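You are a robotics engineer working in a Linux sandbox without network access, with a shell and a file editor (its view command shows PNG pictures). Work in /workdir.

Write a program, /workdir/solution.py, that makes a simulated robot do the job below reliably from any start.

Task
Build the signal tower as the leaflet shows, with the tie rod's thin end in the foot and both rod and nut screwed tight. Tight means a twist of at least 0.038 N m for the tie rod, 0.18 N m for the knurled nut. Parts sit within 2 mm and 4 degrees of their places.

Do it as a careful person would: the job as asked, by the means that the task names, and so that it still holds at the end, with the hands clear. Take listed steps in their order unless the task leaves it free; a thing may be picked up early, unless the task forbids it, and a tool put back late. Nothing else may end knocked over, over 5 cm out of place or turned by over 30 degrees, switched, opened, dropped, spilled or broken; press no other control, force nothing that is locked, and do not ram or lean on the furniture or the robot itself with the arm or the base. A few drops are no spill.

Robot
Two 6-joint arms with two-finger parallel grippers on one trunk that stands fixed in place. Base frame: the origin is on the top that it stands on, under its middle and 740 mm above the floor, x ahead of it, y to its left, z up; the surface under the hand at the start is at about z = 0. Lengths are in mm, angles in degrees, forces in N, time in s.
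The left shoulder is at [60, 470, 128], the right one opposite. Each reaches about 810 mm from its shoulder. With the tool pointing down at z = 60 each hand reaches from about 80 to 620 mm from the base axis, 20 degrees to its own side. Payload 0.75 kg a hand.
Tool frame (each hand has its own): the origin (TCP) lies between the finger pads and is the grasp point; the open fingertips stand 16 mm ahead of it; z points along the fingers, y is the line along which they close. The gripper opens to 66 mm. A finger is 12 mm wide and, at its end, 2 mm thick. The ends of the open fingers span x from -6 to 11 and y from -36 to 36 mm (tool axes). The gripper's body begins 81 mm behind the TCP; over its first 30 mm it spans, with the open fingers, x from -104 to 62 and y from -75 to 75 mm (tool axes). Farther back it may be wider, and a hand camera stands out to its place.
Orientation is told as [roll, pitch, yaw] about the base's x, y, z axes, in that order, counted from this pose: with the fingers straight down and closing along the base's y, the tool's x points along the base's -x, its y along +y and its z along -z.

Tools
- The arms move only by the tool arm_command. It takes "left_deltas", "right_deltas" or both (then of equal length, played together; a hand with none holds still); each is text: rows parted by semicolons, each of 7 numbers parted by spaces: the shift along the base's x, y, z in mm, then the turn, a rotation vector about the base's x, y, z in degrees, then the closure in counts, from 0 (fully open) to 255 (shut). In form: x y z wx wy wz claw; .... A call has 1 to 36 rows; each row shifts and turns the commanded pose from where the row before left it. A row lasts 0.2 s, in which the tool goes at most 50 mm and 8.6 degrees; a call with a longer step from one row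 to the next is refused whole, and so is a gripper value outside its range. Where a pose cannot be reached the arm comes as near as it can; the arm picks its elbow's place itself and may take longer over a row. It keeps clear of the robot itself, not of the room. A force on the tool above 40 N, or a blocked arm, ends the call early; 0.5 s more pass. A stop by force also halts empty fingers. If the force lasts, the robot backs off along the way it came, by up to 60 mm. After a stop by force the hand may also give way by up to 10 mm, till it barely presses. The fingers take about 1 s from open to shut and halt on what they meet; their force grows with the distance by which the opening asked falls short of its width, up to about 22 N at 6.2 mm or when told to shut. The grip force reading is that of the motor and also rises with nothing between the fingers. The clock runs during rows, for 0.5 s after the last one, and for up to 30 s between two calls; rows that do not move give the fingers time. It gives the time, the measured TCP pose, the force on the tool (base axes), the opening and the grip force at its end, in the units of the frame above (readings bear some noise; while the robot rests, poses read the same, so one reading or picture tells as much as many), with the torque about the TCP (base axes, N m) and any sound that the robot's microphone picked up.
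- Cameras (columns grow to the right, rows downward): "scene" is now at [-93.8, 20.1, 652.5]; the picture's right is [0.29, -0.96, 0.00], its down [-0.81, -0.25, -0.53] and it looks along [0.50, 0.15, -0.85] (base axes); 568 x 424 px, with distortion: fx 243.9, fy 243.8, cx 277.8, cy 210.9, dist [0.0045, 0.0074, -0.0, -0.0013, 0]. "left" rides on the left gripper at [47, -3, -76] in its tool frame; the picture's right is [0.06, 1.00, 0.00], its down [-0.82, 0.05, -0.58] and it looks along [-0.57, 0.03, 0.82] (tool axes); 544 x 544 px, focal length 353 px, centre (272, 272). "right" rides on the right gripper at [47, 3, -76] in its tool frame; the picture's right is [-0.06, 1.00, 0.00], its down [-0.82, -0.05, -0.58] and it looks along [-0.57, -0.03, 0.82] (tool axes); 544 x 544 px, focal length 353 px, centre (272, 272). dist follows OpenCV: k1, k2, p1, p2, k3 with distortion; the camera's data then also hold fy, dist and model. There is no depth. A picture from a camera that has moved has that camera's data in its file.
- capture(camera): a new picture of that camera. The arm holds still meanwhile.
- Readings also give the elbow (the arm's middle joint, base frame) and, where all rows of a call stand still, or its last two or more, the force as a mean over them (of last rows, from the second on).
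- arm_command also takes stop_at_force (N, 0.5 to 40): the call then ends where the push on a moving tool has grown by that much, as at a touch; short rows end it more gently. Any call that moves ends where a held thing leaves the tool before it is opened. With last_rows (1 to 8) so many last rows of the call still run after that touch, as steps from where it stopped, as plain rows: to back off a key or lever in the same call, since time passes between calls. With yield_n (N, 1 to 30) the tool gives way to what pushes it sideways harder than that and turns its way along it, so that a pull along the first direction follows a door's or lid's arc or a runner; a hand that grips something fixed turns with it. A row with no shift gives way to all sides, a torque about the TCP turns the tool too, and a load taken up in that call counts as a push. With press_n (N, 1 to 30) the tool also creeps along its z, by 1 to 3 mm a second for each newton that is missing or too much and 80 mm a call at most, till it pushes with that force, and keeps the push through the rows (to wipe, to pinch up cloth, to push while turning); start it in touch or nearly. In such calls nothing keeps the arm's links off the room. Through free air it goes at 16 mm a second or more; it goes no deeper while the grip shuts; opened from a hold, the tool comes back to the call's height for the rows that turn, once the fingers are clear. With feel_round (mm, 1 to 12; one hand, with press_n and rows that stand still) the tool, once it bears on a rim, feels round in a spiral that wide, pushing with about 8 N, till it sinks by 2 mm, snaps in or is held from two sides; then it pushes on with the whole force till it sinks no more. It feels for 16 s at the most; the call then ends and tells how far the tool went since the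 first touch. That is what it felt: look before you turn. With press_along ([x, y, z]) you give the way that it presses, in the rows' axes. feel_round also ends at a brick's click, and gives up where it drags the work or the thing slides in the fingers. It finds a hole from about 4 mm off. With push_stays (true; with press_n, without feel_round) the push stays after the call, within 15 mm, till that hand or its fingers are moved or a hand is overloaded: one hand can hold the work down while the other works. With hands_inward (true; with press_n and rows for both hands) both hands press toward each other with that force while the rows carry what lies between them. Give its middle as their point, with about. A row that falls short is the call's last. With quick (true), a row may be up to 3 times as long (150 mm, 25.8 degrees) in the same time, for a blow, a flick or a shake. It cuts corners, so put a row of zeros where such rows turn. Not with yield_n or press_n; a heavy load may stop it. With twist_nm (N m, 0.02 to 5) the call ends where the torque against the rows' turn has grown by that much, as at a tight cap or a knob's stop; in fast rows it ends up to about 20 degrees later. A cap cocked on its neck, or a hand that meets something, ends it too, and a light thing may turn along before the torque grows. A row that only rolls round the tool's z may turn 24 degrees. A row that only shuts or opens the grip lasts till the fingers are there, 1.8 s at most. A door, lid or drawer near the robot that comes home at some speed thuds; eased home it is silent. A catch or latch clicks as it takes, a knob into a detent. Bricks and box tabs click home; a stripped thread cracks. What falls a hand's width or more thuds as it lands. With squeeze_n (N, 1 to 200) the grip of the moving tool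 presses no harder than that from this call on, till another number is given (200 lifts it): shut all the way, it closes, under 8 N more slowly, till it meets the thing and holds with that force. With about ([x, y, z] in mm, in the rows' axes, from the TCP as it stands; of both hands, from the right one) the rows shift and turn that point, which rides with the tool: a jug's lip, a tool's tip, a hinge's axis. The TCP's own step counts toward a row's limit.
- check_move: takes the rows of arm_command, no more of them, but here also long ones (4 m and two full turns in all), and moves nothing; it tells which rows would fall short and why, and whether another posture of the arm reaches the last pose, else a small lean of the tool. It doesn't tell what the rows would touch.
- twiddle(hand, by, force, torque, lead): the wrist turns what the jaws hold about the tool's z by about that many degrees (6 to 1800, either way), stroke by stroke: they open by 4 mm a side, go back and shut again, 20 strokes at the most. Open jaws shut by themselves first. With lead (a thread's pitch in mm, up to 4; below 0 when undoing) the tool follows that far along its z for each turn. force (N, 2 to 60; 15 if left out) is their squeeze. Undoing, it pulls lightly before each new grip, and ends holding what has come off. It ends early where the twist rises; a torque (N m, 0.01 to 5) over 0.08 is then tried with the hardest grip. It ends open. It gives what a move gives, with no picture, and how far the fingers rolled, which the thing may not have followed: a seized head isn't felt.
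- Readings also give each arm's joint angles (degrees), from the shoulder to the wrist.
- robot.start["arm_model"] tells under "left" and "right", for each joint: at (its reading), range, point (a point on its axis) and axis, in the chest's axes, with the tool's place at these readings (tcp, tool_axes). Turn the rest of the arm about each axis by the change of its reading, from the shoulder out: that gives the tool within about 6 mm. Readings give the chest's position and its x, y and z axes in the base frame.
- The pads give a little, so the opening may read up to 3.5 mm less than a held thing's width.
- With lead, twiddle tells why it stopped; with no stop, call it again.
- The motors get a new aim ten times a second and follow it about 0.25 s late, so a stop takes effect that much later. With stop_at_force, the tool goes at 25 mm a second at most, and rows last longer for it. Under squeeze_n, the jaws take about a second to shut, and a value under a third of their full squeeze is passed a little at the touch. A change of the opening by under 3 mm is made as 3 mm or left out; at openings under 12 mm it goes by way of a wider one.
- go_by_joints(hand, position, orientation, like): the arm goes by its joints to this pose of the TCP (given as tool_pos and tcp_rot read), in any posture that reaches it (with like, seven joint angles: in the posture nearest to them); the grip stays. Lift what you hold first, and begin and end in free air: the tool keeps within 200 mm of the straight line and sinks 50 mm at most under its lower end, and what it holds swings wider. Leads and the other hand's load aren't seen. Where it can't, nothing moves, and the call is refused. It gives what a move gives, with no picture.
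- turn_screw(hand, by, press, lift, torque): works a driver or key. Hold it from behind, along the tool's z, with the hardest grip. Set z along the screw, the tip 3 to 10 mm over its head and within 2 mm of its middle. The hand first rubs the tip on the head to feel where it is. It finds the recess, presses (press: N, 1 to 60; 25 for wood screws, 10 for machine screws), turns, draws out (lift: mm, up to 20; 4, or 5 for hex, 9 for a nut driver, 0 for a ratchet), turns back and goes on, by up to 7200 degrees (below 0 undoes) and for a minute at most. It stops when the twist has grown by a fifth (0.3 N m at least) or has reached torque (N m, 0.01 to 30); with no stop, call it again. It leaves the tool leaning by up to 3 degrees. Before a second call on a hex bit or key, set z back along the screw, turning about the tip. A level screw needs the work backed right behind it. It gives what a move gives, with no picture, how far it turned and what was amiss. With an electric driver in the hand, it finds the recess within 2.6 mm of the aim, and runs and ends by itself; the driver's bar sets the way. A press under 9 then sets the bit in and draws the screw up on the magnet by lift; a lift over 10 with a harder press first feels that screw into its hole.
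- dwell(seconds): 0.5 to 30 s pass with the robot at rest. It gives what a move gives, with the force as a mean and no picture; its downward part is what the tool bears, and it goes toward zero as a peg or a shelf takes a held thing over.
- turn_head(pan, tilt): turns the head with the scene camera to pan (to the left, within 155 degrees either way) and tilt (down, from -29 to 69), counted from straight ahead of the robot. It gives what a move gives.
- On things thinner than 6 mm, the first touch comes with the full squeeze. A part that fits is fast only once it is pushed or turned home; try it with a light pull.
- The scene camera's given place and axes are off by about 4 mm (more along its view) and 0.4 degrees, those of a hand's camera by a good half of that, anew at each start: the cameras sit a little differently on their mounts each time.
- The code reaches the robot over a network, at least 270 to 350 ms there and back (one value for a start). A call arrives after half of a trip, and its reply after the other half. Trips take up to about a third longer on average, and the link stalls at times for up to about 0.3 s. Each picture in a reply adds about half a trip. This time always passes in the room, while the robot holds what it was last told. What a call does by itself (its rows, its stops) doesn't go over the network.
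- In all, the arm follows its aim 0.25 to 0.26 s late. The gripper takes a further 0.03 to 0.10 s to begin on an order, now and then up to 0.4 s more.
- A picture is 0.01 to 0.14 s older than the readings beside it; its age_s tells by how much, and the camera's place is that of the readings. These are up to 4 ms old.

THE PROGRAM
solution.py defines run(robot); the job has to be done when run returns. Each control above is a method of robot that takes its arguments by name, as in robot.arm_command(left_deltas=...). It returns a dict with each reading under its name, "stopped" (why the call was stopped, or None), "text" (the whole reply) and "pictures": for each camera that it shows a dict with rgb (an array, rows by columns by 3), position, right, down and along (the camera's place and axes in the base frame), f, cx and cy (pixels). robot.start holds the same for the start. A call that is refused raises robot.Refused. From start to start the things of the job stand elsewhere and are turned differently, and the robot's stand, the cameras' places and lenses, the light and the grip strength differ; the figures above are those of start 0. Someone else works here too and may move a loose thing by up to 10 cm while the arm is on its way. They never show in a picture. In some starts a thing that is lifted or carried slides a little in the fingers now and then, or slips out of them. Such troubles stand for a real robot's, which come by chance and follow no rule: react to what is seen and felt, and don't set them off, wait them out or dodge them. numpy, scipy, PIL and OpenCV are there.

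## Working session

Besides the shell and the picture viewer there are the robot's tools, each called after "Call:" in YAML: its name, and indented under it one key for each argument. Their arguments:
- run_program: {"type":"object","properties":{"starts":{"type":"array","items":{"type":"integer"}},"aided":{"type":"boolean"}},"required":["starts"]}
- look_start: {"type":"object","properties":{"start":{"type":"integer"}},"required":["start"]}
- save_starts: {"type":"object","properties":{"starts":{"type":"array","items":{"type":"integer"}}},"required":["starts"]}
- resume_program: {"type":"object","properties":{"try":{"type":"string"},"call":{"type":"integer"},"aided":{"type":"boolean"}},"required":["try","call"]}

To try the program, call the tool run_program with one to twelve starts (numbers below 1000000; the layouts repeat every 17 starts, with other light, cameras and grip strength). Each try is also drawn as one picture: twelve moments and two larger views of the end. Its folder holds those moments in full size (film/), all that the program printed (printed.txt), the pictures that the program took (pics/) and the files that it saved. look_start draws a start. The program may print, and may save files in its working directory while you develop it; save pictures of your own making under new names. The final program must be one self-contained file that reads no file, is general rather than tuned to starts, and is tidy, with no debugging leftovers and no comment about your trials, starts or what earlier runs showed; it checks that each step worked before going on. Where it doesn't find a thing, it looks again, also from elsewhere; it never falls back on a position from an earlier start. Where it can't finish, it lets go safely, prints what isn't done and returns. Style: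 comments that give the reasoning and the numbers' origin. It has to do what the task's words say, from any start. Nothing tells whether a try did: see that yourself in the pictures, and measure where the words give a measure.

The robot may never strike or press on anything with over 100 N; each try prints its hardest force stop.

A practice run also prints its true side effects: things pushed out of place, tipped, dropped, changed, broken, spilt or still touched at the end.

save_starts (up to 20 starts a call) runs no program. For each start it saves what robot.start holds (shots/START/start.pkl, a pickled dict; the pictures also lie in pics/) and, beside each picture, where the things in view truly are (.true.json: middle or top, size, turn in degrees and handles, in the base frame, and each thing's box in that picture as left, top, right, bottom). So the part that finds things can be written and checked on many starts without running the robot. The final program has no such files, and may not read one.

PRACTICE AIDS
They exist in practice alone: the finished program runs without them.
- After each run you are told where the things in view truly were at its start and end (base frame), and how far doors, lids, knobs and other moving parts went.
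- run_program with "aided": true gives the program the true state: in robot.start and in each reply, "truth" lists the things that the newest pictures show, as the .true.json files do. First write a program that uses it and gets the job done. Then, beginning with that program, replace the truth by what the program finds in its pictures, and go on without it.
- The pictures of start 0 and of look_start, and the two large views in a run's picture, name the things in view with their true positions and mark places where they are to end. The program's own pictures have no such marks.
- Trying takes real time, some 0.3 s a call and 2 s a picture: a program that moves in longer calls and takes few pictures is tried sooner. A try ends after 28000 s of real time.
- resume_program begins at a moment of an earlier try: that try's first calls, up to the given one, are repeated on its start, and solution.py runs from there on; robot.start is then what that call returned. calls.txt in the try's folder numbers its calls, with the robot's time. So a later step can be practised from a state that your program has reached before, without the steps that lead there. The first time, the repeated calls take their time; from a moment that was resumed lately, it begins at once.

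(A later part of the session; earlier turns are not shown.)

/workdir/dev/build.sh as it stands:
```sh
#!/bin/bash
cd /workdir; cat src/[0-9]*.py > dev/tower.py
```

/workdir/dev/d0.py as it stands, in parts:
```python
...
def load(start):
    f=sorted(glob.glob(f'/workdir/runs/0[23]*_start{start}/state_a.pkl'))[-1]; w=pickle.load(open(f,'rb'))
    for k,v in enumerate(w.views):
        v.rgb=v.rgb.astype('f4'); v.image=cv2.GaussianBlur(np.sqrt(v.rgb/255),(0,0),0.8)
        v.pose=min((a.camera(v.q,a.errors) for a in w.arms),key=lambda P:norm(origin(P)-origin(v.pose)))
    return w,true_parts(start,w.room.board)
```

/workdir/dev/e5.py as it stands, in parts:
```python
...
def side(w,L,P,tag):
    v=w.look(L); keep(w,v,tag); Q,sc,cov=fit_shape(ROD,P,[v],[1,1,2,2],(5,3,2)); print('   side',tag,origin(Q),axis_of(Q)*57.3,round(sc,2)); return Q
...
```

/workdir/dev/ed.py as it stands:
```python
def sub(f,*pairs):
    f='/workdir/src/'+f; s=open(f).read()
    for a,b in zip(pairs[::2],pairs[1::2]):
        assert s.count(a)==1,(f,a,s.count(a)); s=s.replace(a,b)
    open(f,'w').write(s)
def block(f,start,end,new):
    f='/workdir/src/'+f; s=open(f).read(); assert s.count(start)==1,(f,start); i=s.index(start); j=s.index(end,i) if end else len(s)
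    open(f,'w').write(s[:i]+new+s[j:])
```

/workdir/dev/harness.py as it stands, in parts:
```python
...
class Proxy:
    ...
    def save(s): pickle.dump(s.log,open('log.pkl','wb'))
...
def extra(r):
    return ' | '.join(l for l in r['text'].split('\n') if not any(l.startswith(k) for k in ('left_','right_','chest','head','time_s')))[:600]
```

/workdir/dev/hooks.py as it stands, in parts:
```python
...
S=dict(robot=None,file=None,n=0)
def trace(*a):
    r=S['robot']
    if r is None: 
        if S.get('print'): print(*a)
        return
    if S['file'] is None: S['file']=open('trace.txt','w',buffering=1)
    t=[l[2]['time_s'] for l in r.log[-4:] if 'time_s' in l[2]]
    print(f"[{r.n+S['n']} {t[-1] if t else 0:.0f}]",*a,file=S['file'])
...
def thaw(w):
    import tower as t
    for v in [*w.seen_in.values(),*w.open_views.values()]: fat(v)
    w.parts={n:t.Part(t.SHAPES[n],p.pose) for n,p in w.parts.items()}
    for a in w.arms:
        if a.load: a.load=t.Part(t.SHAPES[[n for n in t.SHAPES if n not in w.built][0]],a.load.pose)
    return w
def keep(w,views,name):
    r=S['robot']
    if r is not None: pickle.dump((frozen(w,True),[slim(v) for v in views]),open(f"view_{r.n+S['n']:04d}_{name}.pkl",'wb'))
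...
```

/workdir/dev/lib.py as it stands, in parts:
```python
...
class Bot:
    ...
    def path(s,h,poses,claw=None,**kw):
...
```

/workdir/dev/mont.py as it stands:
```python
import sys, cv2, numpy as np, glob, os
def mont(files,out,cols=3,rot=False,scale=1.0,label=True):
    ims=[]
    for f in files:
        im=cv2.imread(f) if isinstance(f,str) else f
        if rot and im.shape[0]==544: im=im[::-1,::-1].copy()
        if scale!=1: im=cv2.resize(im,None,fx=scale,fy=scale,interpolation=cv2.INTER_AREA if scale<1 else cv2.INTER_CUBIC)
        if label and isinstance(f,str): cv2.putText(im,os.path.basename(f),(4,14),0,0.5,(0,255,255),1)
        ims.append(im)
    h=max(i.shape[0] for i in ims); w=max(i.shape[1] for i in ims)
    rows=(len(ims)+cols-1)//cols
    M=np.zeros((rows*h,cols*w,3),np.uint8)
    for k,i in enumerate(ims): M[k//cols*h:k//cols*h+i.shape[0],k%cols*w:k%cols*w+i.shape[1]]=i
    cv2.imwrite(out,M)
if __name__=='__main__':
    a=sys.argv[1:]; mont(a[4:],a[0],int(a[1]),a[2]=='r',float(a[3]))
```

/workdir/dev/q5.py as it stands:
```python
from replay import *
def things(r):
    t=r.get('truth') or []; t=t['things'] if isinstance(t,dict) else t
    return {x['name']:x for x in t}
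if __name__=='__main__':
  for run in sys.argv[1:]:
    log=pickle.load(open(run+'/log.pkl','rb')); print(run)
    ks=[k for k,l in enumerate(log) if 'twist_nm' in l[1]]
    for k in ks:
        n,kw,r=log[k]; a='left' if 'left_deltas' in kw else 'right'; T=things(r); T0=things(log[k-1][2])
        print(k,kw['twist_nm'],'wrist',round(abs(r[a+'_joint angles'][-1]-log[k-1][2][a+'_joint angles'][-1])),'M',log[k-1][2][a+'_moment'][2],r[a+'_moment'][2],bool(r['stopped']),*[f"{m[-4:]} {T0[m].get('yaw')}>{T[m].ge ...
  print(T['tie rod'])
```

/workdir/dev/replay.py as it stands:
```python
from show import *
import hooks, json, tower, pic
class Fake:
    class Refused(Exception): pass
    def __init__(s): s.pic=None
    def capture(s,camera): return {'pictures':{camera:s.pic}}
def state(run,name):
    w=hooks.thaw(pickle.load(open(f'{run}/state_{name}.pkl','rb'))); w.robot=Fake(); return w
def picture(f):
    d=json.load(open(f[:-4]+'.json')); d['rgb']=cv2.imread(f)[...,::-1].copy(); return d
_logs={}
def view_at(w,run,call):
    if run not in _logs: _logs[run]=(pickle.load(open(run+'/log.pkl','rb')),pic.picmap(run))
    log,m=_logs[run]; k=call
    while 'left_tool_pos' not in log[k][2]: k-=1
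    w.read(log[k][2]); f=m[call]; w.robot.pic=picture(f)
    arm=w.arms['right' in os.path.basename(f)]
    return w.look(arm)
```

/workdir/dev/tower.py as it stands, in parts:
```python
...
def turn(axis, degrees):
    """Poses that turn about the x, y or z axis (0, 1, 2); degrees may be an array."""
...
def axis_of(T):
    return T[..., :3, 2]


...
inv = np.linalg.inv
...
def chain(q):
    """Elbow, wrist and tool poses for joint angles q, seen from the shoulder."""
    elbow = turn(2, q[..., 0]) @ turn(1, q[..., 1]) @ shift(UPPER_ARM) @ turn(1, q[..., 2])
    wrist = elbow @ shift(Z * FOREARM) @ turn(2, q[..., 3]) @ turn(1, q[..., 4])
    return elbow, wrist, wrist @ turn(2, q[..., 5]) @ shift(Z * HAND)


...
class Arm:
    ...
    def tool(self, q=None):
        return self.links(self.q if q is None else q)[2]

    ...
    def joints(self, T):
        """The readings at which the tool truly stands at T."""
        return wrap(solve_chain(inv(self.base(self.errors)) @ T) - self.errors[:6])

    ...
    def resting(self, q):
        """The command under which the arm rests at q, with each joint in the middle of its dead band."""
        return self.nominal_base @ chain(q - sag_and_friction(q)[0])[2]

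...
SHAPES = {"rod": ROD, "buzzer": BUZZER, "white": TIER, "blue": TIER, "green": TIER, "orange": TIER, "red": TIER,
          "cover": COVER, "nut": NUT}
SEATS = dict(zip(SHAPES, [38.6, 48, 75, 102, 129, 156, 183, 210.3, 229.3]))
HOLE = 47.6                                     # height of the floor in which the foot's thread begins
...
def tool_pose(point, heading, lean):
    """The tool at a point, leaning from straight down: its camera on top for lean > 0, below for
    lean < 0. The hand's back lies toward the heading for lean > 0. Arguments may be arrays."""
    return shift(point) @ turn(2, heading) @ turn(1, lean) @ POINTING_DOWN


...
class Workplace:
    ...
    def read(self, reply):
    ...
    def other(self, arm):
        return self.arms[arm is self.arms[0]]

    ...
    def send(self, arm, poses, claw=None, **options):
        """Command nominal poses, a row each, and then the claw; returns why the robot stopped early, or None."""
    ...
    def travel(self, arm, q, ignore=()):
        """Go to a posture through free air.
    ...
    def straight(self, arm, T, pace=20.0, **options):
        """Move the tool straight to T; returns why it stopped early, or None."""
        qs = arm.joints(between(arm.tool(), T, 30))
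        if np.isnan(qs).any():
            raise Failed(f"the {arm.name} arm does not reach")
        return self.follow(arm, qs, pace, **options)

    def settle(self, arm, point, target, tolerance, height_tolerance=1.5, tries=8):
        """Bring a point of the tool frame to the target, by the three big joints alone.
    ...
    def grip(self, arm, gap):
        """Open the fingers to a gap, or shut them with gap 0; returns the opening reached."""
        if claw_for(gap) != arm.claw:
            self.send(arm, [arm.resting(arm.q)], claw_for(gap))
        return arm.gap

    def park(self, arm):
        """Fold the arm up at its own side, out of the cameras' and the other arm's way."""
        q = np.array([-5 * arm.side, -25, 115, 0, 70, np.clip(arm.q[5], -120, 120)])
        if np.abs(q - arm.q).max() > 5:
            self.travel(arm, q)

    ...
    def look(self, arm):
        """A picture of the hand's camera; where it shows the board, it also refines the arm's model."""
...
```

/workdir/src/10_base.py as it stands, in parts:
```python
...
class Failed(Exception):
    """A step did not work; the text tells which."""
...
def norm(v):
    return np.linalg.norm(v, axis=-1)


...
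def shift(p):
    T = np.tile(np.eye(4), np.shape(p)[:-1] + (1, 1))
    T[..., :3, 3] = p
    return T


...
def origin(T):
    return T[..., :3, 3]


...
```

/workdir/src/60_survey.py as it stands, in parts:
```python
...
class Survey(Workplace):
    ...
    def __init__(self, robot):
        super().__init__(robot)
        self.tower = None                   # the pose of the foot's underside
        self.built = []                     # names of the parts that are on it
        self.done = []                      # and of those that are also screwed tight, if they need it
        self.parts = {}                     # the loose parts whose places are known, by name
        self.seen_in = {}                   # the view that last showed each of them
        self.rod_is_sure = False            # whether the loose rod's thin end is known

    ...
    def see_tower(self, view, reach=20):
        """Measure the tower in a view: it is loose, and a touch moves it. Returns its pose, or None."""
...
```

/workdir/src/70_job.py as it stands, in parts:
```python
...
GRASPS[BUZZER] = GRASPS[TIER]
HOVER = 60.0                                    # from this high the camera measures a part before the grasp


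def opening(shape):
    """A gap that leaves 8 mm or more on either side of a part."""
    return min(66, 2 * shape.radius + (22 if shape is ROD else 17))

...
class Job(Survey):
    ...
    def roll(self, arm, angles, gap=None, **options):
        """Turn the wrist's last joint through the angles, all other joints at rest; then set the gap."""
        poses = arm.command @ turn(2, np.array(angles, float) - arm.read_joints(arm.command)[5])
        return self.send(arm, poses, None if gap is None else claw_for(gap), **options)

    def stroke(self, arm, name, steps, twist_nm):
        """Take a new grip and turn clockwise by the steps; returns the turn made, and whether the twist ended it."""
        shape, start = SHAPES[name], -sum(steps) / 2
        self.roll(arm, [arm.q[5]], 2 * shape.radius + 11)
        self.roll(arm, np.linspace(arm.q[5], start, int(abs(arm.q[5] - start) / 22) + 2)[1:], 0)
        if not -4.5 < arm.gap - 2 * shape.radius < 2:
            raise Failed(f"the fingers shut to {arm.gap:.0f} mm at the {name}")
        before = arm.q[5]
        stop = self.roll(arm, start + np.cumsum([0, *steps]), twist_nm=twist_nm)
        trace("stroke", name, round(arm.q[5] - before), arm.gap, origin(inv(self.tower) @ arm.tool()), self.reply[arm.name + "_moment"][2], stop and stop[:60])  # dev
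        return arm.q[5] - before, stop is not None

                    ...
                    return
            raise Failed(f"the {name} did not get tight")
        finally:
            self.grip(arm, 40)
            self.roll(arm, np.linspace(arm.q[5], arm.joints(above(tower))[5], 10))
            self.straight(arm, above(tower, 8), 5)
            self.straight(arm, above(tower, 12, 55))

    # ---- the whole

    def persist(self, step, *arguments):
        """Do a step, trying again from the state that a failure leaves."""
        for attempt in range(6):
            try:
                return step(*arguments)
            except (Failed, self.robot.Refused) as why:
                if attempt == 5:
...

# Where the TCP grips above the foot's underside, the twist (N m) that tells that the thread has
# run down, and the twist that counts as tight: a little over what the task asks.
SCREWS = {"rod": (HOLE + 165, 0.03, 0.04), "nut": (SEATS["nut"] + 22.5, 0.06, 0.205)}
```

```bash
cd /workdir; python3 - <<'E'
import sys; sys.path.insert(0,'dev')
from q5 import *
log=pickle.load(open('runs/032_start18/log.pkl','rb'))
for k in list(range(148,166))+list(range(398,414)):
    n,kw,r=log[k]; T=things(r)
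    rows=(kw.get('left_deltas') or kw.get('right_deltas') or '').split(';')
    a='left' if 'left_deltas' in kw else 'right'
    print(k,n,a,len(rows),rows[-1][-4:],kw.get('twist_nm'),'q6',r[a+'_joint angles'][-1],'M',r[a+'_moment'],'gap',r[a+'_finger_gap'],'grip',r[a+'_gripper_force'],(r['stopped'] or '')[:90],[T[m].get('yaw') for m in ('tie rod','knurled nut','tower foot') if m in T])
print(log[159][2]['text'])
E
```

```text
148 arm_command left 16  255 0.03 q6 -149.0 M [-0.17, -0.08, 0.05] gap 6.8 grip 33.1  [136.0, 0.0, -90.0]
149 arm_command left 2  182 None q6 -149.1 M [0.01, 0.02, -0.09] gap 18.8 grip 0.1  [136.0, 0.0, -90.0]
150 arm_command left 17  255 None q6 149.9 M [0.02, -0.08, -0.08] gap 6.8 grip 32.8  [136.0, 0.0, -90.0]
151 arm_command left 16  255 0.03 q6 -148.9 M [-0.06, -0.04, 0.08] gap 6.8 grip 33.3  [-163.0, 0.0, -90.0]
152 arm_command left 2  182 None q6 -149.2 M [0.03, 0.06, -0.07] gap 18.8 grip 0.1  [-163.0, 0.0, -90.0]
153 arm_command left 17  255 None q6 149.9 M [-0.17, 0.05, -0.07] gap 6.8 grip 33.0  [-163.0, 0.0, -90.0]
154 arm_command left 16  255 0.03 q6 -149.2 M [0.08, -0.01, 0.06] gap 6.8 grip 32.9  [-101.0, 0.0, -90.0]
155 arm_command left 2  182 None q6 -149.3 M [-0.08, 0.03, -0.03] gap 18.8 grip 0.1  [-101.0, 0.0, -90.0]
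156 arm_command left 17  255 None q6 149.8 M [0.05, 0.09, -0.05] gap 6.8 grip 33.4  [-101.0, 0.0, -90.0]
157 arm_command left 16  255 0.03 q6 41.9 M [0.03, 0.1, -0.12] gap 7.0 grip 33.6 stopped in row 9 (left hand): the torque grew by the amount asked; the commanded pose is n [-166.0, 0.0, -90.0]
158 arm_command left 2  182 None q6 42.1 M [0.04, 0.06, -0.01] gap 19.0 grip 0.1  [-166.0, 0.0, -90.0]
159 arm_command left 4  255 None q6 20.6 M [0.03, 0.1, 0.06] gap 6.8 grip 33.2  [-166.0, 0.0, -90.0]
160 arm_command left 11  255 0.04 q6 -19.0 M [-0.07, 0.03, 0.15] gap 7.0 grip 33.2  [-166.0, 0.0, -90.0]
161 arm_command left 2  182 None q6 -18.9 M [0.06, 0.06, -0.06] gap 19.0 grip 0.0  [-166.0, 0.0, -90.0]
162 arm_command left 5  255 None q6 20.0 M [0.02, -0.03, -0.09] gap 6.8 grip 32.9  [-166.0, 0.0, -90.0]
163 arm_command left 11  255 0.04 q6 13.6 M [0.05, 0.06, -0.11] gap 7.0 grip 33.3 stopped in row 4 (left hand): the torque grew by the amount asked; the commanded pose is n [-166.0, 0.0, -90.0]
164 arm_command left 2  100 None q6 13.7 M [0.03, -0.06, -0.06] gap 40.0 grip 0.1  [-166.0, 0.0, -90.0]
165 arm_command left 10  100 None q6 -0.9 M [0.03, 0.07, 0.04] gap 40.0 grip 0.0  [-166.0, 0.0, -90.0]
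398 arm_command left 16  255 0.06 q6 -149.1 M [-0.16, 0.01, 0.06] gap 24.5 grip 33.1  [-166.0, -57.0, -90.0]
399 arm_command left 2  115 None q6 -149.9 M [0.06, 0.05, -0.07] gap 36.5 grip 0.1  [-166.0, -57.0, -90.0]
400 arm_command left 17  255 None q6 149.6 M [0.05, 0.11, -0.06] gap 24.5 grip 32.9  [-166.0, -57.0, -90.0]
401 arm_command left 16  255 0.06 q6 -149.4 M [-0.18, 0.06, 0.06] gap 24.2 grip 33.0  [-166.0, 2.0, -90.0]
402 arm_command left 2  115 None q6 -149.7 M [0.03, 0.07, -0.07] gap 36.2 grip 0.0  [-166.0, 2.0, -90.0]
403 arm_command left 17  255 None q6 149.4 M [0.08, -0.01, -0.07] gap 24.2 grip 32.8  [-166.0, 2.0, -90.0]
404 arm_command left 16  255 0.06 q6 101.7 M [0.11, 0.03, -0.15] gap 24.2 grip 33.1 stopped in row 6 (left hand): the torque grew by the amount asked; the commanded pose is n [-166.0, -46.0, -90.0]
405 arm_command left 2  115 None q6 102.0 M [0.06, 0.09, -0.08] gap 36.2 grip 0.1  [-166.0, -46.0, -90.0]
406 arm_command left 7  255 None q6 21.0 M [0.14, 0.06, 0.05] gap 24.5 grip 33.7  [-166.0, -46.0, -90.0]
407 arm_command left 11  255 0.205 q6 -18.6 M [0.09, 0.12, 0.23] gap 24.2 grip 33.3  [-166.0, -80.0, -90.0]
408 arm_command left 2  115 None q6 -18.5 M [0.03, 0.06, -0.06] gap 36.2 grip 0.0  [-166.0, -80.0, -90.0]
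409 arm_command left 5  255 None q6 20.3 M [-0.06, 0.1, -0.16] gap 24.8 grip 32.9  [-166.0, -80.0, -90.0]
410 arm_command left 11  255 0.205 q6 -5.3 M [0.07, -0.1, -0.27] gap 24.2 grip 32.9 stopped in row 9 (left hand): the torque grew by the amount asked; the commanded pose is n [-166.0, -95.0, -90.0]
411 arm_command left 2  100 None q6 -4.8 M [0.05, 0.03, -0.04] gap 40.2 grip 0.2  [-166.0, -95.0, -90.0]
412 arm_command left 10  100 None q6 -1.0 M [0.07, 0.01, -0.05] gap 40.2 grip 0.0  [-166.0, -95.0, -90.0]
413 arm_command left 3  100 None q6 -1.0 M [-0.02, -0.04, -0.03] gap 40.2 grip 0.0  [-166.0, -95.0, -90.0]
time_s: 401.3
left_tool_pos: [162.6, 12.2, 222.0]
left_tcp_rot: [1.9, -2.6, -57.6]
left_wrist_force: [0.9, -2.8, 1.2]
left_moment: [0.03, 0.1, 0.06]
left_finger_gap: 6.8
left_gripper_force: 33.2
left_joint angles: [78.5, 21.4, 0.0, 61.7, -2.7, 95.2, 20.6]
left_elbow: [93.0, 308.0, 385.0]
right_tool_pos: [354.6, -444.8, 238.0]
right_tcp_rot: [18.8, -7.5, -63.7]
right_wrist_force: [-0.6, 0.3, -0.1]
right_moment: [0.0, 0.0, -0.01]
right_finger_gap: 30.0
right_gripper_force: 0.2
right_joint angles: [4.8, -25.1, 0.0, 115.0, 0.2, 70.0, 67.2]
right_elbow: [-13.1, -476.0, 425.2]
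left joints allow a turn about the tool's z of: [190.0, -150.0]
chest position: [-0.0, -0.1, 127.9]
chest axes: [[1.0, 0.0, 0.0], [0.0, 1.0, 0.0], [0.0, 0.0, 1.0]]
head pan, tilt: [0.0, 62.1]
```

```bash
cd /workdir; cat > dev/e_t1.py <<'E'
import os
os.environ['OMP_NUM_THREADS']='1'; os.environ['OPENBLAS_NUM_THREADS']='1'
from harness import *
import hooks, tower
from tower import *
def things(r):
    t=r.get('truth') or []; t=t['things'] if isinstance(t,dict) else t
    return {x['name']:x for x in t}
def setup(robot):
    robot=Proxy(robot); hooks.S['robot']=robot
    w=hooks.thaw(pickle.load(open('/workdir/runs/032_start18/state_rod.pkl','rb'))); w.robot=robot; w.read(robot.start)
    arm=w.arms[0]; arm.command=arm.resting(arm.q); arm.claw=255; arm.load=None
    return robot,w,arm
def show(w,arm,tag):
    r=w.reply; T=things(r); z=axis_of(chain(arm.q)[2])
    print(tag,'q6 %.1f'%arm.q[5],'M6 %.3f'%(-np.array(r['left_moment'])@z),'Fz',r['left_wrist_force'][2],[(T[m].get('yaw')) for m in ('tie rod','knurled nut','tower foot') if m in T],(r['stopped'] or '')[:30],extra(r).split('| left joints')[0][:80] if 'crack' in r['text'] else '')
def run(robot):
    robot,w,arm=setup(robot)
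    def go(d,tag='',**o):
        n=int(abs(d)/22)+1
        w.send(arm,[arm.command@turn(2,d*k/n) for k in range(1,n+1)],**o); show(w,arm,tag)
    s=-1 if arm.q[5]<0 else 1
    show(w,arm,'start')
    go(s*-20); go(s*-20)
    for k in range(16): go(s*-3,'fw')
    for k in range(10): go(s*1,'back')
    for k in range(6): go(s*4,'back')
    for k in range(10): go(s*-4,'fw')
    w.send(arm,[arm.command],182); show(w,arm,'open')
    for k in range(8): go(s*-3,'free fw')
    for k in range(5): go(s*3,'free back')
    robot.save()
E
cat > solution.py <<'E'
import sys; sys.path.insert(0,'/workdir/dev')
from e_t1 import run
E
sh dev/build.sh
```

```text
(no output)
```

Call:
resume_program:
  try: "runs/032_start18"
  call: 156
  aided: true

```text
start 18: the program ran to its end; ended at 457 s after 58 calls; force stops 0; side effects: none; picture: runs/033_start18/film.png
truly, at the start (base frame, mm): buzzer middle [105.0, -297.0, 26.0], turned 37.0 degrees; white lamp tier middle [338.0, 148.0, 26.0], turned 173.0 degrees; blue lamp tier middle [194.0, -135.0, 26.0], turned -170.0 degrees; green lamp tier middle [99.0, 318.0, 26.0], turned 65.0 degrees; orange lamp tier middle [207.0, 284.0, 26.0], turned 143.0 degrees; red lamp tier middle [72.0, 212.0, 26.0], turned 149.0 degrees; tower cover middle [53.0, -123.0, 14.0], turned -169.0 degrees; tie rod middle [316.0, -158.0, 25.0], turned 0.0 degrees; knurled nut middle [188.0, -252.0, 17.0], turned 0.0 degrees
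truly, at the end (base frame, mm): buzzer middle [105.0, -297.0, 26.0], turned 37.0 degrees; white lamp tier middle [338.0, 148.0, 26.0], turned 173.0 degrees; blue lamp tier middle [194.0, -135.0, 26.0], turned -170.0 degrees; green lamp tier middle [99.0, 318.0, 26.0], turned 65.0 degrees; orange lamp tier middle [207.0, 284.0, 26.0], turned 143.0 degrees; red lamp tier middle [72.0, 212.0, 26.0], turned 149.0 degrees; tower cover middle [53.0, -123.0, 14.0], turned -169.0 degrees; tie rod middle [165.0, 20.0, 150.0], turned -166.0 degrees; knurled nut middle [188.0, -252.0, 17.0], turned 0.0 degrees; tower foot middle [165.0, 20.0, 36.0], turned -90.0 degrees; tower kit board middle [210.0, 20.0, 13.0], turned -90.0 degrees; signal tower leaflet middle [481.0, 26.0, 133.0], turned -90.0 degrees
 -90.0]  
fw q6 -77.9 M6 0.162 Fz 0.1 [-162.0, 0.0, -90.0]  
fw q6 -75.0 M6 0.190 Fz 0.3 [-165.0, 0.0, -90.0]  
fw q6 -71.8 M6 0.151 Fz 0.5 [-166.0, 0.0, -90.0]  
fw q6 -68.9 M6 0.189 Fz 0.0 [-166.0, 0.0, -90.0]  
fw q6 -66.1 M6 0.142 Fz 0.1 [-166.0, 0.0, -90.0]  
fw q6 -63.0 M6 0.160 Fz -0.1 [-166.0, 0.0, -90.0]  
back q6 -63.0 M6 -0.096 Fz 0.9 [-166.0, 0.0, -90.0]  
back q6 -63.6 M6 -0.084 Fz 0.2 [-166.0, 0.0, -90.0]  
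back q6 -64.8 M6 -0.100 Fz 0.2 [-166.0, 0.0, -90.0]  
back q6 -66.0 M6 -0.095 Fz 1.0 [-166.0, 0.0, -90.0]  
back q6 -66.5 M6 -0.146 Fz 0.0 [-166.0, 0.0, -90.0]  
back q6 -67.8 M6 -0.113 Fz 1.9 [-166.0, 0.0, -90.0]  
back q6 -69.0 M6 -0.142 Fz 0.4 [-166.0, 0.0, -90.0]  
back q6 -69.7 M6 -0.114 Fz -0.8 [-166.0, 0.0, -90.0]  
back q6 -71.0 M6 -0.111 Fz 0.1 [-166.0, 0.0, -90.0]  
back q6 -71.6 M6 -0.125 Fz -1.2 [-166.0, 0.0, -90.0]  
back q6 -75.9 M6 -0.131 Fz 0.7 [-164.0, 0.0, -90.0]  
back q6 -79.8 M6 -0.101 Fz 0.3 [-161.0, 0.0, -90.0]  
back q6 -83.8 M6 -0.109 Fz 0.3 [-157.0, 0.0, -90.0]  
back q6 -87.6 M6 -0.093 Fz -0.1 [-153.0, 0.0, -90.0]  
back q6 -91.6 M6 -0.111 Fz 0.1 [-149.0, 0.0, -90.0]  
back q6 -95.6 M6 -0.082 Fz 0.4 [-145.0, 0.0, -90.0]  
fw q6 -93.2 M6 0.121 Fz -0.4 [-148.0, 0.0, -90.0]  
fw q6 -89.0 M6 0.130 Fz -0.8 [-152.0, 0.0, -90.0]  
fw q6 -85.1 M6 0.154 Fz 0.9 [-156.0, 0.0, -90.0]  
fw q6 -81.1 M6 0.130 Fz 0.2 [-160.0, 0.0, -90.0]  
fw q6 -77.1 M6 0.121 Fz 0.2 [-163.0, 0.0, -90.0]  
fw q6 -73.1 M6 0.142 Fz -0.4 [-166.0, 0.0, -90.0]  
fw q6 -69.2 M6 0.191 Fz 0.7 [-166.0, 0.0, -90.0]  
fw q6 -65.2 M6 0.161 Fz -0.3 [-166.0, 0.0, -90.0]  
fw q6 -60.9 M6 0.118 Fz -0.1 [-166.0, 0.0, -90.0]  
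fw q6 -57.2 M6 0.121 Fz 0.1 [-166.0, 0.0, -90.0]  
open q6 -56.6 M6 0.074 Fz -1.3 [-166.0, 0.0, -90.0]  
free fw q6 -53.9 M6 0.081 Fz -1.9 [-166.0, 0.0, -90.0]  
free fw q6 -51.0 M6 0.089 Fz 0.5 [-166.0, 0.0, -90.0]  
free fw q6 -47.8 M6 0.036 Fz 1.3 [-166.0, 0.0, -90.0]  
free fw q6 -44.9 M6 0.057 Fz 1.2 [-166.0, 0.0, -90.0]  
free fw q6 -42.1 M6 0.051 Fz 1.3 [-166.0, 0.0, -90.0]  
free fw q6 -38.8 M6 0.049 Fz 0.9 [-166.0, 0.0, -90.0]  
free fw q6 -35.9 M6 0.060 Fz 0.4 [-166.0, 0.0, -90.0]  
free fw q6 -32.9 M6 0.098 Fz 0.2 [-166.0, 0.0, -90.0]  
free back q6 -35.1 M6 -0.078 Fz -2.0 [-166.0, 0.0, -90.0]  
free back q6 -37.9 M6 -0.040 Fz 0.3 [-166.0, 0.0, -90.0]  
free back q6 -40.9 M6 -0.061 Fz -0.4 [-166.0, 0.0, -90.0]  
free back q6 -44.0 M6 -0.030 Fz 0.0 [-166.0, 0.0, -90.0]  
free back q6 -46.8 M6 -0.020 Fz -2.0 [-166.0, 0.0, -90.0]
```

```bash
cd /workdir; head -18 runs/033_start18/printed.txt
```

```text
start q6 -149.8 M6 -0.072 Fz 0.0 [-101.0, 0.0, -90.0]  
 q6 -130.6 M6 0.056 Fz 0.4 [-120.0, 0.0, -90.0]  
 q6 -111.0 M6 0.090 Fz -0.2 [-139.0, 0.0, -90.0]  
fw q6 -107.8 M6 0.064 Fz -0.4 [-142.0, 0.0, -90.0]  
fw q6 -105.1 M6 0.072 Fz -0.5 [-145.0, 0.0, -90.0]  
fw q6 -102.0 M6 0.060 Fz 0.6 [-148.0, 0.0, -90.0]  
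fw q6 -98.8 M6 0.100 Fz 0.1 [-151.0, 0.0, -90.0]  
fw q6 -96.2 M6 0.082 Fz 0.0 [-152.0, 0.0, -90.0]  
fw q6 -93.1 M6 0.124 Fz 0.2 [-152.0, 0.0, -90.0]  
fw q6 -90.1 M6 0.163 Fz -0.2 [-154.0, 0.0, -90.0]  
fw q6 -87.2 M6 0.101 Fz 0.4 [-155.0, 0.0, -90.0]  
fw q6 -84.1 M6 0.142 Fz 0.9 [-157.0, 0.0, -90.0]  
fw q6 -81.0 M6 0.143 Fz 0.1 [-159.0, 0.0, -90.0]  
fw q6 -77.9 M6 0.162 Fz 0.1 [-162.0, 0.0, -90.0]  
fw q6 -75.0 M6 0.190 Fz 0.3 [-165.0, 0.0, -90.0]  
fw q6 -71.8 M6 0.151 Fz 0.5 [-166.0, 0.0, -90.0]  
fw q6 -68.9 M6 0.189 Fz 0.0 [-166.0, 0.0, -90.0]  
fw q6 -66.1 M6 0.142 Fz 0.1 [-166.0, 0.0, -90.0]  
```

```bash
cd /workdir; cat > dev/e_t2.py <<'E'
from e_t1 import *
def run(robot):
    robot,w,arm=setup(robot)
    def go(d,tag='',**o):
        n=int(abs(d)/22)+1
        w.send(arm,[arm.command@turn(2,d*k/n) for k in range(1,n+1)],**o); show(w,arm,tag)
    show(w,arm,'start')
    go(10); go(10); go(10)
    for k in range(20): go(5,'fw')
    w.send(arm,[shift(-Z*3)@arm.command]); show(w,arm,'press')
    w.send(arm,[shift(-Z*3)@arm.command]); show(w,arm,'press')
    for k in range(8): go(5,'fw')
    for k in range(10): go(-4,'back')
    robot.save()
E
cat > solution.py <<'E'
import sys; sys.path.insert(0,'/workdir/dev')
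from e_t2 import run
E
```

```text
(no output)
```

Call:
resume_program:
  try: "runs/032_start18"
  call: 403
  aided: true

```text
start 18: the program ran to its end; ended at 1034 s after 43 calls; force stops 0; side effects: sg nut is still touched; picture: runs/034_start18/film.png
truly, at the start (base frame, mm): buzzer middle [105.0, -297.0, 26.0], turned 37.0 degrees; white lamp tier middle [338.0, 148.0, 26.0], turned 173.0 degrees; blue lamp tier middle [194.0, -135.0, 26.0], turned -170.0 degrees; green lamp tier middle [99.0, 318.0, 26.0], turned 65.0 degrees; orange lamp tier middle [207.0, 284.0, 26.0], turned 143.0 degrees; red lamp tier middle [72.0, 212.0, 26.0], turned 149.0 degrees; tower cover middle [53.0, -123.0, 14.0], turned -169.0 degrees; tie rod middle [316.0, -158.0, 25.0], turned 0.0 degrees; knurled nut middle [188.0, -252.0, 17.0], turned 0.0 degrees
truly, at the end (base frame, mm): buzzer middle [158.0, 9.0, 75.0], turned -52.0 degrees; white lamp tier middle [159.0, 10.0, 102.0], turned 149.0 degrees; blue lamp tier middle [159.0, 9.0, 129.0], turned -163.0 degrees; green lamp tier middle [160.0, 9.0, 156.0], turned -170.0 degrees; orange lamp tier middle [161.0, 9.0, 183.0], turned -152.0 degrees; red lamp tier middle [162.0, 8.0, 209.0], turned -132.0 degrees; tower cover middle [162.0, 8.0, 229.0], turned 139.0 degrees; tie rod middle [160.0, 9.0, 151.0], turned -149.0 degrees; tower foot middle [157.0, 10.0, 37.0], turned -74.0 degrees; tower kit board middle [210.0, 20.0, 13.0], turned -90.0 degrees; signal tower leaflet middle [481.0, 26.0, 133.0], turned -90.0 degrees
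start q6 -149.4 M6 -0.072 Fz 3.9 [-166.0, 2.0, -90.0]  
 q6 -140.6 M6 0.097 Fz 0.9 [-166.0, -7.0, -90.0]  
 q6 -130.5 M6 0.117 Fz 0.4 [-166.0, -17.0, -90.0]  
 q6 -120.7 M6 0.171 Fz 1.1 [-166.0, -27.0, -90.0]  
fw q6 -115.7 M6 0.115 Fz 0.0 [-166.0, -32.0, -90.0]  
fw q6 -110.6 M6 0.167 Fz 0.5 [-166.0, -37.0, -90.0]  
fw q6 -105.6 M6 0.174 Fz -1.0 [-166.0, -42.0, -90.0]  
fw q6 -100.5 M6 0.152 Fz 1.2 [-166.0, -47.0, -90.0]  
fw q6 -96.0 M6 0.194 Fz 3.2 [-166.0, -52.0, -90.0]  
fw q6 -90.8 M6 0.207 Fz 0.6 [-166.0, -57.0, -90.0]  
fw q6 -85.9 M6 0.216 Fz 0.9 [-166.0, -62.0, -90.0]  
fw q6 -81.0 M6 0.204 Fz 3.0 [-166.0, -67.0, -90.0]  
fw q6 -76.0 M6 0.245 Fz 0.5 [-166.0, -72.0, -90.0]  
fw q6 -70.9 M6 0.240 Fz 4.3 [-166.0, -77.0, -90.0]  
fw q6 -65.8 M6 0.265 Fz 0.1 [-166.0, -82.0, -90.0]  
fw q6 -61.1 M6 0.296 Fz 0.1 [-166.0, -87.0, -90.0]  
fw q6 -55.8 M6 0.297 Fz -0.7 [-166.0, -92.0, -90.0]  
fw q6 -51.0 M6 0.345 Fz -3.4 [-166.0, -97.0, -90.0]  
fw q6 -46.2 M6 0.312 Fz 0.1 [-166.0, -101.0, -90.0]  
fw q6 -41.2 M6 0.383 Fz 2.8 [-166.0, -106.0, -90.0]  
fw q6 -35.9 M6 0.254 Fz 0.0 [-166.0, -111.0, -90.0]  
fw q6 -31.0 M6 0.308 Fz 0.5 [-166.0, -116.0, -91.0]  
fw q6 -26.1 M6 0.392 Fz 4.2 [-166.0, -120.0, -91.0]  
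fw q6 -21.4 M6 0.451 Fz 0.0 [-166.0, -125.0, -91.0]  
press q6 -20.9 M6 0.249 Fz 6.3 [-166.0, -125.0, -91.0]  
press q6 -20.8 M6 0.166 Fz 7.6 [-166.0, -125.0, -91.0]  
fw q6 -16.5 M6 0.485 Fz 7.5 [-166.0, -129.0, -91.0]  
fw q6 -11.6 M6 0.505 Fz 6.7 [-166.0, -134.0, -91.0]  
fw q6 -6.3 M6 0.455 Fz 5.4 [-166.0, -135.0, -91.0]  
fw q6 -1.1 M6 0.367 Fz 4.5 [-166.0, -135.0, -91.0]  
fw q6 4.0 M6 0.216 Fz 6.8 [-166.0, -136.0, -91.0]  
fw q6 9.0 M6 0.294 Fz 0.6 [-166.0, -136.0, -91.0]  
fw q6 13.7 M6 0.359 Fz 7.2 [-167.0, -136.0, -91.0]  
fw q6 19.3 M6 0.112 Fz 7.1 [-167.0, -136.0, -91.0]  
back q6 17.0 M6 -0.345 Fz 2.3 [-167.0, -136.0, -91.0]  
back q6 12.4 M6 -0.277 Fz 4.2 [-166.0, -135.0, -90.0]  
back q6 8.3 M6 -0.122 Fz 2.8 [-161.0, -131.0, -86.0]  
back q6 4.6 M6 -0.181 Fz -0.2 [-158.0, -127.0, -82.0]  
back q6 0.4 M6 -0.179 Fz 5.7 [-154.0, -123.0, -78.0]  
back q6 -3.4 M6 -0.167 Fz 0.8 [-150.0, -119.0, -75.0]  
back q6 -7.5 M6 -0.231 Fz 1.9 [-146.0, -115.0, -71.0]  
back q6 -11.3 M6 -0.286 Fz 1.1 [-144.0, -113.0, -69.0]  
back q6 -15.8 M6 -0.051 Fz 0.7 [-149.0, -118.0, -74.0]  
back q6 -19.4 M6 -0.093 Fz 6.2 [-149.0, -118.0, -74.0]
```

```bash
cd /workdir; cat > dev/e_t2.py <<'E'
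from e_t1 import *
def run(robot):
    robot,w,arm=setup(robot)
    def go(d,tag='',**o):
        n=int(abs(d)/22)+1
        w.send(arm,[arm.command@turn(2,d*k/n) for k in range(1,n+1)],**o); show(w,arm,tag)
    w.grip(arm,36); p=origin(arm.tool())
    print(w.settle(arm,np.zeros(3),p+[1.5,1.0,0],0.4)); print(origin(arm.tool())-p)
    w.grip(arm,0)
    show(w,arm,'start'); print(things(w.reply)['tower foot'])
    go(10); go(10); go(10)
    for k in range(12): go(8,'fw')
    print(things(w.reply)['tower foot'])
    w.grip(arm,40); print(things(w.reply)['tower foot'])
    robot.save()
E
```

```text
(no output)
```

Call:
resume_program:
  try: "runs/032_start18"
  call: 403
  aided: true

```text
start 18: the program ran to its end; ended at 1018 s after 25 calls; force stops 0; side effects: none; picture: runs/035_start18/film.png
truly, at the start (base frame, mm): buzzer middle [105.0, -297.0, 26.0], turned 37.0 degrees; white lamp tier middle [338.0, 148.0, 26.0], turned 173.0 degrees; blue lamp tier middle [194.0, -135.0, 26.0], turned -170.0 degrees; green lamp tier middle [99.0, 318.0, 26.0], turned 65.0 degrees; orange lamp tier middle [207.0, 284.0, 26.0], turned 143.0 degrees; red lamp tier middle [72.0, 212.0, 26.0], turned 149.0 degrees; tower cover middle [53.0, -123.0, 14.0], turned -169.0 degrees; tie rod middle [316.0, -158.0, 25.0], turned 0.0 degrees; knurled nut middle [188.0, -252.0, 17.0], turned 0.0 degrees
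truly, at the end (base frame, mm): buzzer middle [163.0, 22.0, 74.0], turned -72.0 degrees; white lamp tier middle [163.0, 23.0, 100.0], turned 129.0 degrees; blue lamp tier middle [163.0, 23.0, 127.0], turned 177.0 degrees; green lamp tier middle [163.0, 22.0, 154.0], turned 171.0 degrees; orange lamp tier middle [163.0, 23.0, 181.0], turned -171.0 degrees; red lamp tier middle [164.0, 23.0, 208.0], turned -150.0 degrees; tower cover middle [163.0, 23.0, 228.0], turned 120.0 degrees; tie rod middle [163.0, 22.0, 150.0], turned -169.0 degrees; knurled nut middle [163.0, 22.0, 246.0], turned -122.0 degrees; tower foot middle [163.0, 22.0, 36.0], turned -94.0 degrees; tower kit board middle [210.0, 20.0, 13.0], turned -90.0 degrees; signal tower leaflet middle [481.0, 26.0, 133.0], turned -90.0 degrees
[-0.1 -0.4  0. ]
[ 1.6  1.4 -0. ]
start q6 -150.2 M6 -0.038 Fz 1.3 [-166.0, 2.0, -90.0]  
{'name': 'tower foot', 'centre': [165.0, 21.0, 36.0], 'size': [116.0, 116.0, 54.0], 'yaw': -90.0, 'tilt': 0, 'foot_top_z': [9.0, 63.0]}
 q6 -141.1 M6 0.080 Fz -0.2 [-166.0, -7.0, -90.0]  
 q6 -131.0 M6 0.102 Fz -0.6 [-166.0, -17.0, -90.0]  
 q6 -121.2 M6 0.166 Fz 0.5 [-166.0, -27.0, -90.0]  
fw q6 -112.9 M6 0.135 Fz 0.2 [-166.0, -36.0, -90.0]  
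fw q6 -105.3 M6 0.165 Fz 0.4 [-166.0, -43.0, -90.0]  
fw q6 -97.1 M6 0.206 Fz -0.3 [-166.0, -51.0, -90.0]  
fw q6 -89.3 M6 0.179 Fz 4.8 [-166.0, -59.0, -90.0]  
fw q6 -81.7 M6 0.233 Fz -0.3 [-166.0, -67.0, -90.0]  
fw q6 -73.4 M6 0.276 Fz 0.0 [-166.0, -75.0, -90.0]  
fw q6 -65.5 M6 0.330 Fz -0.2 [-166.0, -83.0, -90.0]  
fw q6 -57.4 M6 0.256 Fz -0.3 [-166.0, -91.0, -90.0]  
fw q6 -49.6 M6 0.324 Fz -0.4 [-166.0, -99.0, -91.0]  
fw q6 -41.6 M6 0.364 Fz 0.8 [-166.0, -106.0, -91.0]  
fw q6 -33.9 M6 0.367 Fz -0.3 [-169.0, -114.0, -93.0]  
fw q6 -26.0 M6 0.409 Fz 0.3 [-169.0, -122.0, -94.0]  
{'name': 'tower foot', 'centre': [163.0, 22.0, 36.0], 'size': [116.0, 116.0, 54.0], 'yaw': -94.0, 'tilt': 0, 'foot_top_z': [9.0, 63.0]}
{'name': 'tower foot', 'centre': [163.0, 22.0, 36.0], 'size': [116.0, 116.0, 54.0], 'yaw': -94.0, 'tilt': 0, 'foot_top_z': [9.0, 63.0]}
```

```bash
cd /workdir; python3 - <<'E'
import sys; sys.path.insert(0,'dev')
from ed import *
block('70_job.py','    def stroke(self','    # ---- the whole','''    def regrip(self, arm, name, start):
        """Let go, roll the wrist back to an angle and take hold again."""
        self.grip_clear(arm, name)
''' if False else '''    def regrip(self, arm, name, start):
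        """Let go, roll the wrist back to an angle and take hold again."""
        width = 2 * SHAPES[name].radius
        self.roll(arm, [arm.q[5]], width + 11)
        self.roll(arm, np.linspace(arm.q[5], start, int(abs(arm.q[5] - start) / 22) + 2)[1:], 0)
        if not -4.5 < arm.gap - width < 2:
            raise Failed(f"the fingers shut to {arm.gap:.0f} mm at the {name}")

    def twists(self, arm, steps):
        """Turn clockwise in steps of 5 degrees and give the wrist's torque after each; it reads within 0.03 N m."""
        for angle_ in arm.q[5] + 5 * np.arange(1, steps + 1):
            self.roll(arm, [angle_])
            yield -np.dot(self.reply[arm.name + "_moment"], axis_of(chain(arm.q)[2]))

    def tighten(self, arm, name):
        """Turn on slowly until the twist is safely over what counts as tight; returns whether it is tight.

        A stop on torque will not do for this: the wrist swings back after it, and undoes a little.
        """
        self.roll(arm, [arm.q[5]], 2 * SHAPES[name].radius + 11)
        self.roll(arm, np.linspace(arm.q[5], -40, 12))
        friction = np.mean(list(self.twists(arm, 9))[1:])   # the wrist's own, felt with open fingers
        self.regrip(arm, name, -50)
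        felt = []
        for torque in self.twists(arm, SCREWS[name].steps):
            felt.append(torque - friction)
            if len(felt) >= 4 and np.mean(felt[-4:]) > SCREWS[name].tight + 0.06:
                break
        else:
            # The fingers slip first, as they do on the thin rod; more readings make up for the smaller margin.
            trace("tighten slip", name, round(friction, 3), np.round(np.array(felt) * 1000).astype(int))  # dev
            return np.mean(felt[-8:]) > SCREWS[name].tight
        trace("tighten", name, round(friction, 3), np.round(np.array(felt) * 1000).astype(int))  # dev
        return True

    def run_down(self, arm, name):
        """Turn by strokes of 300 degrees until the twist rises, then tighten."""
        for _ in range(14):
            self.regrip(arm, name, -150)
            stop = self.roll(arm, np.cumsum([-150, 6, 6, 12] + [23] * 12), twist_nm=SCREWS[name].seated)
            self.turned[name] += arm.q[5] + 150
            trace("stroke", name, round(self.turned[name]), arm.gap, origin(inv(self.tower) @ arm.tool()), stop and stop[:60])  # dev
            # Both threads are six turns long; a stop long before their end is only a rub.
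            if self.turned[name] > (1800 if stop else 2400) and self.tighten(arm, name):
                return
        raise Failed(f"the {name} did not get tight")

    def screw(self, name):
        """Turn the rod or the nut from straight above until it is tight."""
        arm = min(self.arms, key=lambda arm: norm(origin(arm.nominal_base) - origin(self.tower)))
        shoulder = origin(arm.nominal_base) - origin(self.tower)
        heading = np.degrees(np.arctan2(shoulder[1], shoulder[0])) + 180

        def above(tower, up=0.0, out=0.0):
            return tower @ tool_pose(Z * (SCREWS[name].height + up), heading, 0) @ shift(X * out)

        # So high up the arm is almost stretched; it comes in sideways from its shoulder's side.
        self.park(self.other(arm))
        self.grip(arm, 40)
        self.travel(arm, arm.joints(above(self.tower, 12, 50)))
        view = self.look(arm)
        keep(self, [view], name + "_screw")  # dev
        tower = self.see_tower(view)
        if tower is None:
            raise Failed("the tower was not where it had been")
        try:
            self.straight(arm, above(tower, 8), 10)
            self.straight(arm, above(tower), 5)
            self.settle(arm, np.zeros(3), origin(above(tower)), 0.7)
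            self.run_down(arm, name)
        finally:
            self.roll(arm, [arm.q[5]], 40)
            self.roll(arm, np.linspace(arm.q[5], arm.joints(above(tower))[5], 10))
            self.straight(arm, above(tower, 8), 5)
            self.straight(arm, above(tower, 12, 55))

''')
block('70_job.py','\n\n# Where the TCP grips above',None,'')
sub('70_job.py','HOVER = 60.0                                    # from this high the camera measures a part before the grasp\n','''HOVER = 60.0                                    # from this high the camera measures a part before the grasp
# For each thread: the TCP's height above the foot's underside, the twist (N m) that tells that it has
# run down, the twist that the task calls tight, and how many slow steps lead well past that.
Screw = collections.namedtuple("Screw", "height seated tight steps")
SCREWS = {"rod": Screw(HOLE + 165, 0.03, 0.038, 14), "nut": Screw(SEATS["nut"] + 22.5, 0.06, 0.18, 22)}
''')
sub('60_survey.py','''        self.parts = {}   ''','''        self.turned = collections.Counter() # how far the rod and the nut have been turned
        self.parts = {}   ''')
E
sh dev/build.sh; grep -n "white\|lower\|held\|tower\|settled" runs/032_start29/trace.txt | sed -n 1,80p | cut -c1-170 | awk '/buzzer/{f=1} {print}' | tail -62; ls runs/032_start29/view_02*
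```

```text
58:[209 517] take white [ 0.6  0.5 -0.1] 47.6 [-68.4  22.4 113.3  68.7  46.2  62.6]
59:[215 528] held 0.78 [-0.7  0.3  0.2  0.1  0.4 -0. ]
60:[215 528] tower 0.7 [-0.3 -0.5  0.5] [ 0.1 -0.1]
61:[216 531] lower 253 [ 0.4  0.2 -0. ] [1.1, -4.3, -0.1] None
62:[217 532] lower 246 [1.3 0.4 0.4] [-0.5, -0.5, 1.4] None
63:[219 535] settled [1.1 0.2 1. ]
64:[220 538] lower 233 [ 0.1 -0.5  6.5] [-1.1, -1.9, 5.5] None
65:[221 540] lower 253 [ 1.6  0.2 -1.6] [-0.4, 4.1, -3.1] None
66:[227 548] held 0.76 [ 0.1  0.1 -0.   0.1 -0.   0. ]
67:[227 548] tower 0.69 [0.2 0.  0.7] [ 0.1 -0.1]
68:[228 551] lower 253 [ 0.7  0.3 -0.5] [1.1, -5.4, 1.3] None
69:[229 552] lower 246 [-0.4  0.4  0.1] [0.3, 0.1, 1.8] None
70:[229 552] settled [ 0.4 -0.4 -0.1]
71:[230 555] lower 233 [ 0.8 -2.   7. ] [-2.6, -0.2, 9.1] None
72:[231 556] lower 253 [ 0.5  0.  -2.7] [0.0, 4.1, -2.6] None
73:[237 565] held 0.75 [ 0.1  0.1 -0.   0.1 -0.1  0. ]
74:[237 565] tower 0.74 [-0.3 -0.   0.4] [ 0.1 -0.1]
75:[238 568] lower 253 [ 1.5 -0.6 -0.2] [1.2, -4.9, 0.8] None
76:[239 570] lower 246 [-1.   0.4  0.3] [-0.1, -4.5, 0.7] None
77:[239 570] settled [ 1.  -0.4 -0.3]
78:[240 573] lower 233 [ 1.5 -1.6  7.5] [-2.5, 0.5, 9.5] None
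79:[241 574] lower 253 [0.4 0.4 1.1] [-1.4, 0.1, -3.3] None
80:[247 583] held 0.75 [ 0.1 -0.   0.  -0.1 -0.2  0. ]
81:[247 583] tower 0.68 [ 0.2 -0.2  0.3] [ 0.1 -0. ]
82:[248 585] lower 253 [ 0.3 -0.1 -0.2] [0.8, -5.7, 2.1] None
83:[249 587] lower 246 [-0.4  0.1 -1.1] [-0.2, -1.6, 1.1] None
84:[249 587] settled [ 0.4 -0.1  1.1]
85:[250 589] lower 233 [0.8 0.2 1.1] [0.4, -0.7, 1.7] None
86:[251 596] lower 83 [0.5 0.3 1.5] [-0.8, -0.6, 2.8] None
87:[252 598] lower 72 [-0.  -0.4  3.3] [-1.3, 5.8, 8.0] None
88:[256 604] tower 0.71 [0.2 0.8 0.4] [-0.2 -0.3]
89:[256 604] ==== CHECKPOINT white
93:[273 643] held 0.73 [ 0.5  0.3  0.3  0.  -0.9  0. ]
94:[273 643] tower 0.64 [-0.1 -0.3  0.1] [-0.1 -0.1]
95:[274 646] lower 253 [ 1.5 -0.5 -1.3] [1.4, 5.6, 1.3] None
96:[275 648] lower 246 [-0.4  0.3  0.5] [3.0, 4.5, 0.4] None
97:[275 648] settled [ 0.4 -0.3 -0.5]
98:[276 650] lower 233 [-0.4  0.8  0.7] [1.4, -0.4, 1.5] None
99:[277 656] lower 110 [-0.2 -0.2  1.5] [1.4, 0.7, 1.4] None
100:[278 658] lower 99 [0.3 1.  3.4] [0.4, -3.9, 6.8] None
101:[282 663] tower 0.67 [ 0.3 -0.2  0.1] [-0.2  0.3]
106:[297 698] held 0.76 [ 0.9  0.4  0.2  2.3 -0.8  0. ]
107:[297 698] tower 0.79 [-0.5  0.7  0.8] [-0.1  0.3]
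108:[298 702] lower 253 [-1.6 -0.4  0.5] [1.4, -4.4, 1.7] None
109:[299 703] lower 246 [ 1.1  0.9 -0.1] [1.4, -3.3, 0.9] None
110:[301 707] settled [0.9 0.2 0.3]
111:[302 709] lower 233 [0.2 0.2 0.1] [0.9, -0.9, 0.8] None
112:[303 714] lower 137 [-0.1 -0.1  1.4] [0.5, -0.4, 2.0] None
113:[304 716] lower 126 [-0.  -0.7  3.2] [0.3, 0.5, 4.1] None
114:[308 721] tower 0.78 [ 0.4 -0.1 -0.2] [-0.1 -0.1]
119:[321 748] held 0.7 [ 2.6  0.1  0.4 -0.8 -3.5  0. ]
120:[321 748] tower 0.81 [-0.6  0.1  0.5] [-0.1  0. ]
121:[322 752] lower 253 [-0.5 -0.6  1. ] [2.2, -4.5, 0.7] None
122:[323 753] lower 246 [-0.3  0.7 -2.1] [-0.2, 0.1, 1.0] None
123:[325 756] settled [-0.9  0.3  0.1]
124:[326 758] lower 233 [-0.1 -0.1  0.4] [0.6, -0.7, 2.6] None
125:[327 762] lower 164 [ 0.  -0.1  1.6] [1.1, 0.6, 1.4] None
126:[328 764] lower 153 [-0.1 -0.9  3. ] [0.3, 1.1, 5.5] None
127:[332 769] tower 0.81 [ 0.5 -0.2  0.1] [-0.2 -0.1]
132:[346 800] held 0.8 [ 0.3  1.2  0.1  2.5 -1.   0. ]
133:[346 800] tower 0.72 [-0.4 -0.2 -0.1] [-0.1 -0. ]
134:[347 803] lower 253 [-0.4 -0.2  0.5] [2.2, -4.9, 1.2] None
runs/032_start29/view_0215_white_over.pkl
runs/032_start29/view_0227_white_over.pkl
runs/032_start29/view_0237_white_over.pkl
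runs/032_start29/view_0247_white_over.pkl
runs/032_start29/view_0256_white_after.pkl
runs/032_start29/view_0273_blue_over.pkl
runs/032_start29/view_0282_blue_after.pkl
runs/032_start29/view_0297_green_over.pkl
```

```bash
cd /workdir; cat dev/show.py; python3 - <<'E'
import sys; sys.path.insert(0,'dev')
from q5 import *
log=pickle.load(open('runs/032_start29/log.pkl','rb'))
for k in (209,215,219,220,229,230,240,250):
    T=things(log[k][2]); print(k,[(n[:5],T[n]['centre'],T[n].get('tilt')) for n in ('white lamp tier','tie rod','tower foot') if n in T])
E
```

```text
from harness import *
from tower import *
from mont import mont
def getview(path):
    v,arms=pickle.load(open(path,'rb')); v.rgb=v.rgb.astype('f4'); v.image=cv2.GaussianBlur(np.sqrt(v.rgb/255),(0,0),0.8); return v,arms
def canvas(v,sc=2,mask=False,gain=1.0):
    im=(255*np.clip(v.rgb[...,::-1]/255.,0,1)**(1/gain)).astype('u1')
    if mask: im[(v.free>0)&(cv2.erode(v.free,np.ones((3,3),'u1'))==0)]=(0,255,255)
    return cv2.resize(im,None,fx=sc,fy=sc,interpolation=cv2.INTER_CUBIC)
def dots(im,v,P,col=(0,255,0),sc=2,r=1):
    for u in v.project(P):
        if u[0]>-1e3 and abs(u).max()<5000: cv2.circle(im,tuple(((u+.5)*sc-.5).round().astype(int)),r,col,-1)
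    return im
def crop(im,v,p,half,sc=2):
    u=((v.project(p[None])[0]+.5)*sc).astype(int); im=cv2.copyMakeBorder(im,*[half*2]*4,cv2.BORDER_CONSTANT); u=np.clip(u,-half,im.shape[0]-3*half)+half*2
    return im[u[1]-half:u[1]+half,u[0]-half:u[0]+half]
209 [('white', [335.0, 102.0, 26.0], 0), ('tie r', [165.0, 20.0, 150.0], 0), ('tower', [165.0, 20.0, 36.0], 0)]
215 [('white', [196.0, -10.0, 277.0], 1), ('tie r', [165.0, 20.0, 150.0], 0), ('tower', [165.0, 20.0, 36.0], 0)]
219 [('white', [165.0, 19.0, 270.0], 1), ('tie r', [165.0, 20.0, 150.0], 0), ('tower', [165.0, 20.0, 36.0], 0)]
220 [('white', [165.0, 19.0, 265.0], 1), ('tie r', [165.0, 20.0, 150.0], 0), ('tower', [165.0, 20.0, 36.0], 0)]
229 [('white', [165.0, 19.0, 272.0], 1), ('tie r', [165.0, 20.0, 150.0], 0), ('tower', [165.0, 20.0, 36.0], 0)]
230 [('white', [166.0, 17.0, 265.0], 1), ('tie r', [165.0, 19.0, 150.0], 0), ('tower', [165.0, 20.0, 36.0], 0)]
240 [('white', [167.0, 18.0, 266.0], 1), ('tie r', [165.0, 20.0, 150.0], 0), ('tower', [165.0, 20.0, 36.0], 0)]
250 [('white', [166.0, 19.0, 259.0], 1), ('tie r', [165.0, 20.0, 150.0], 0), ('tower', [165.0, 20.0, 36.0], 0)]
```

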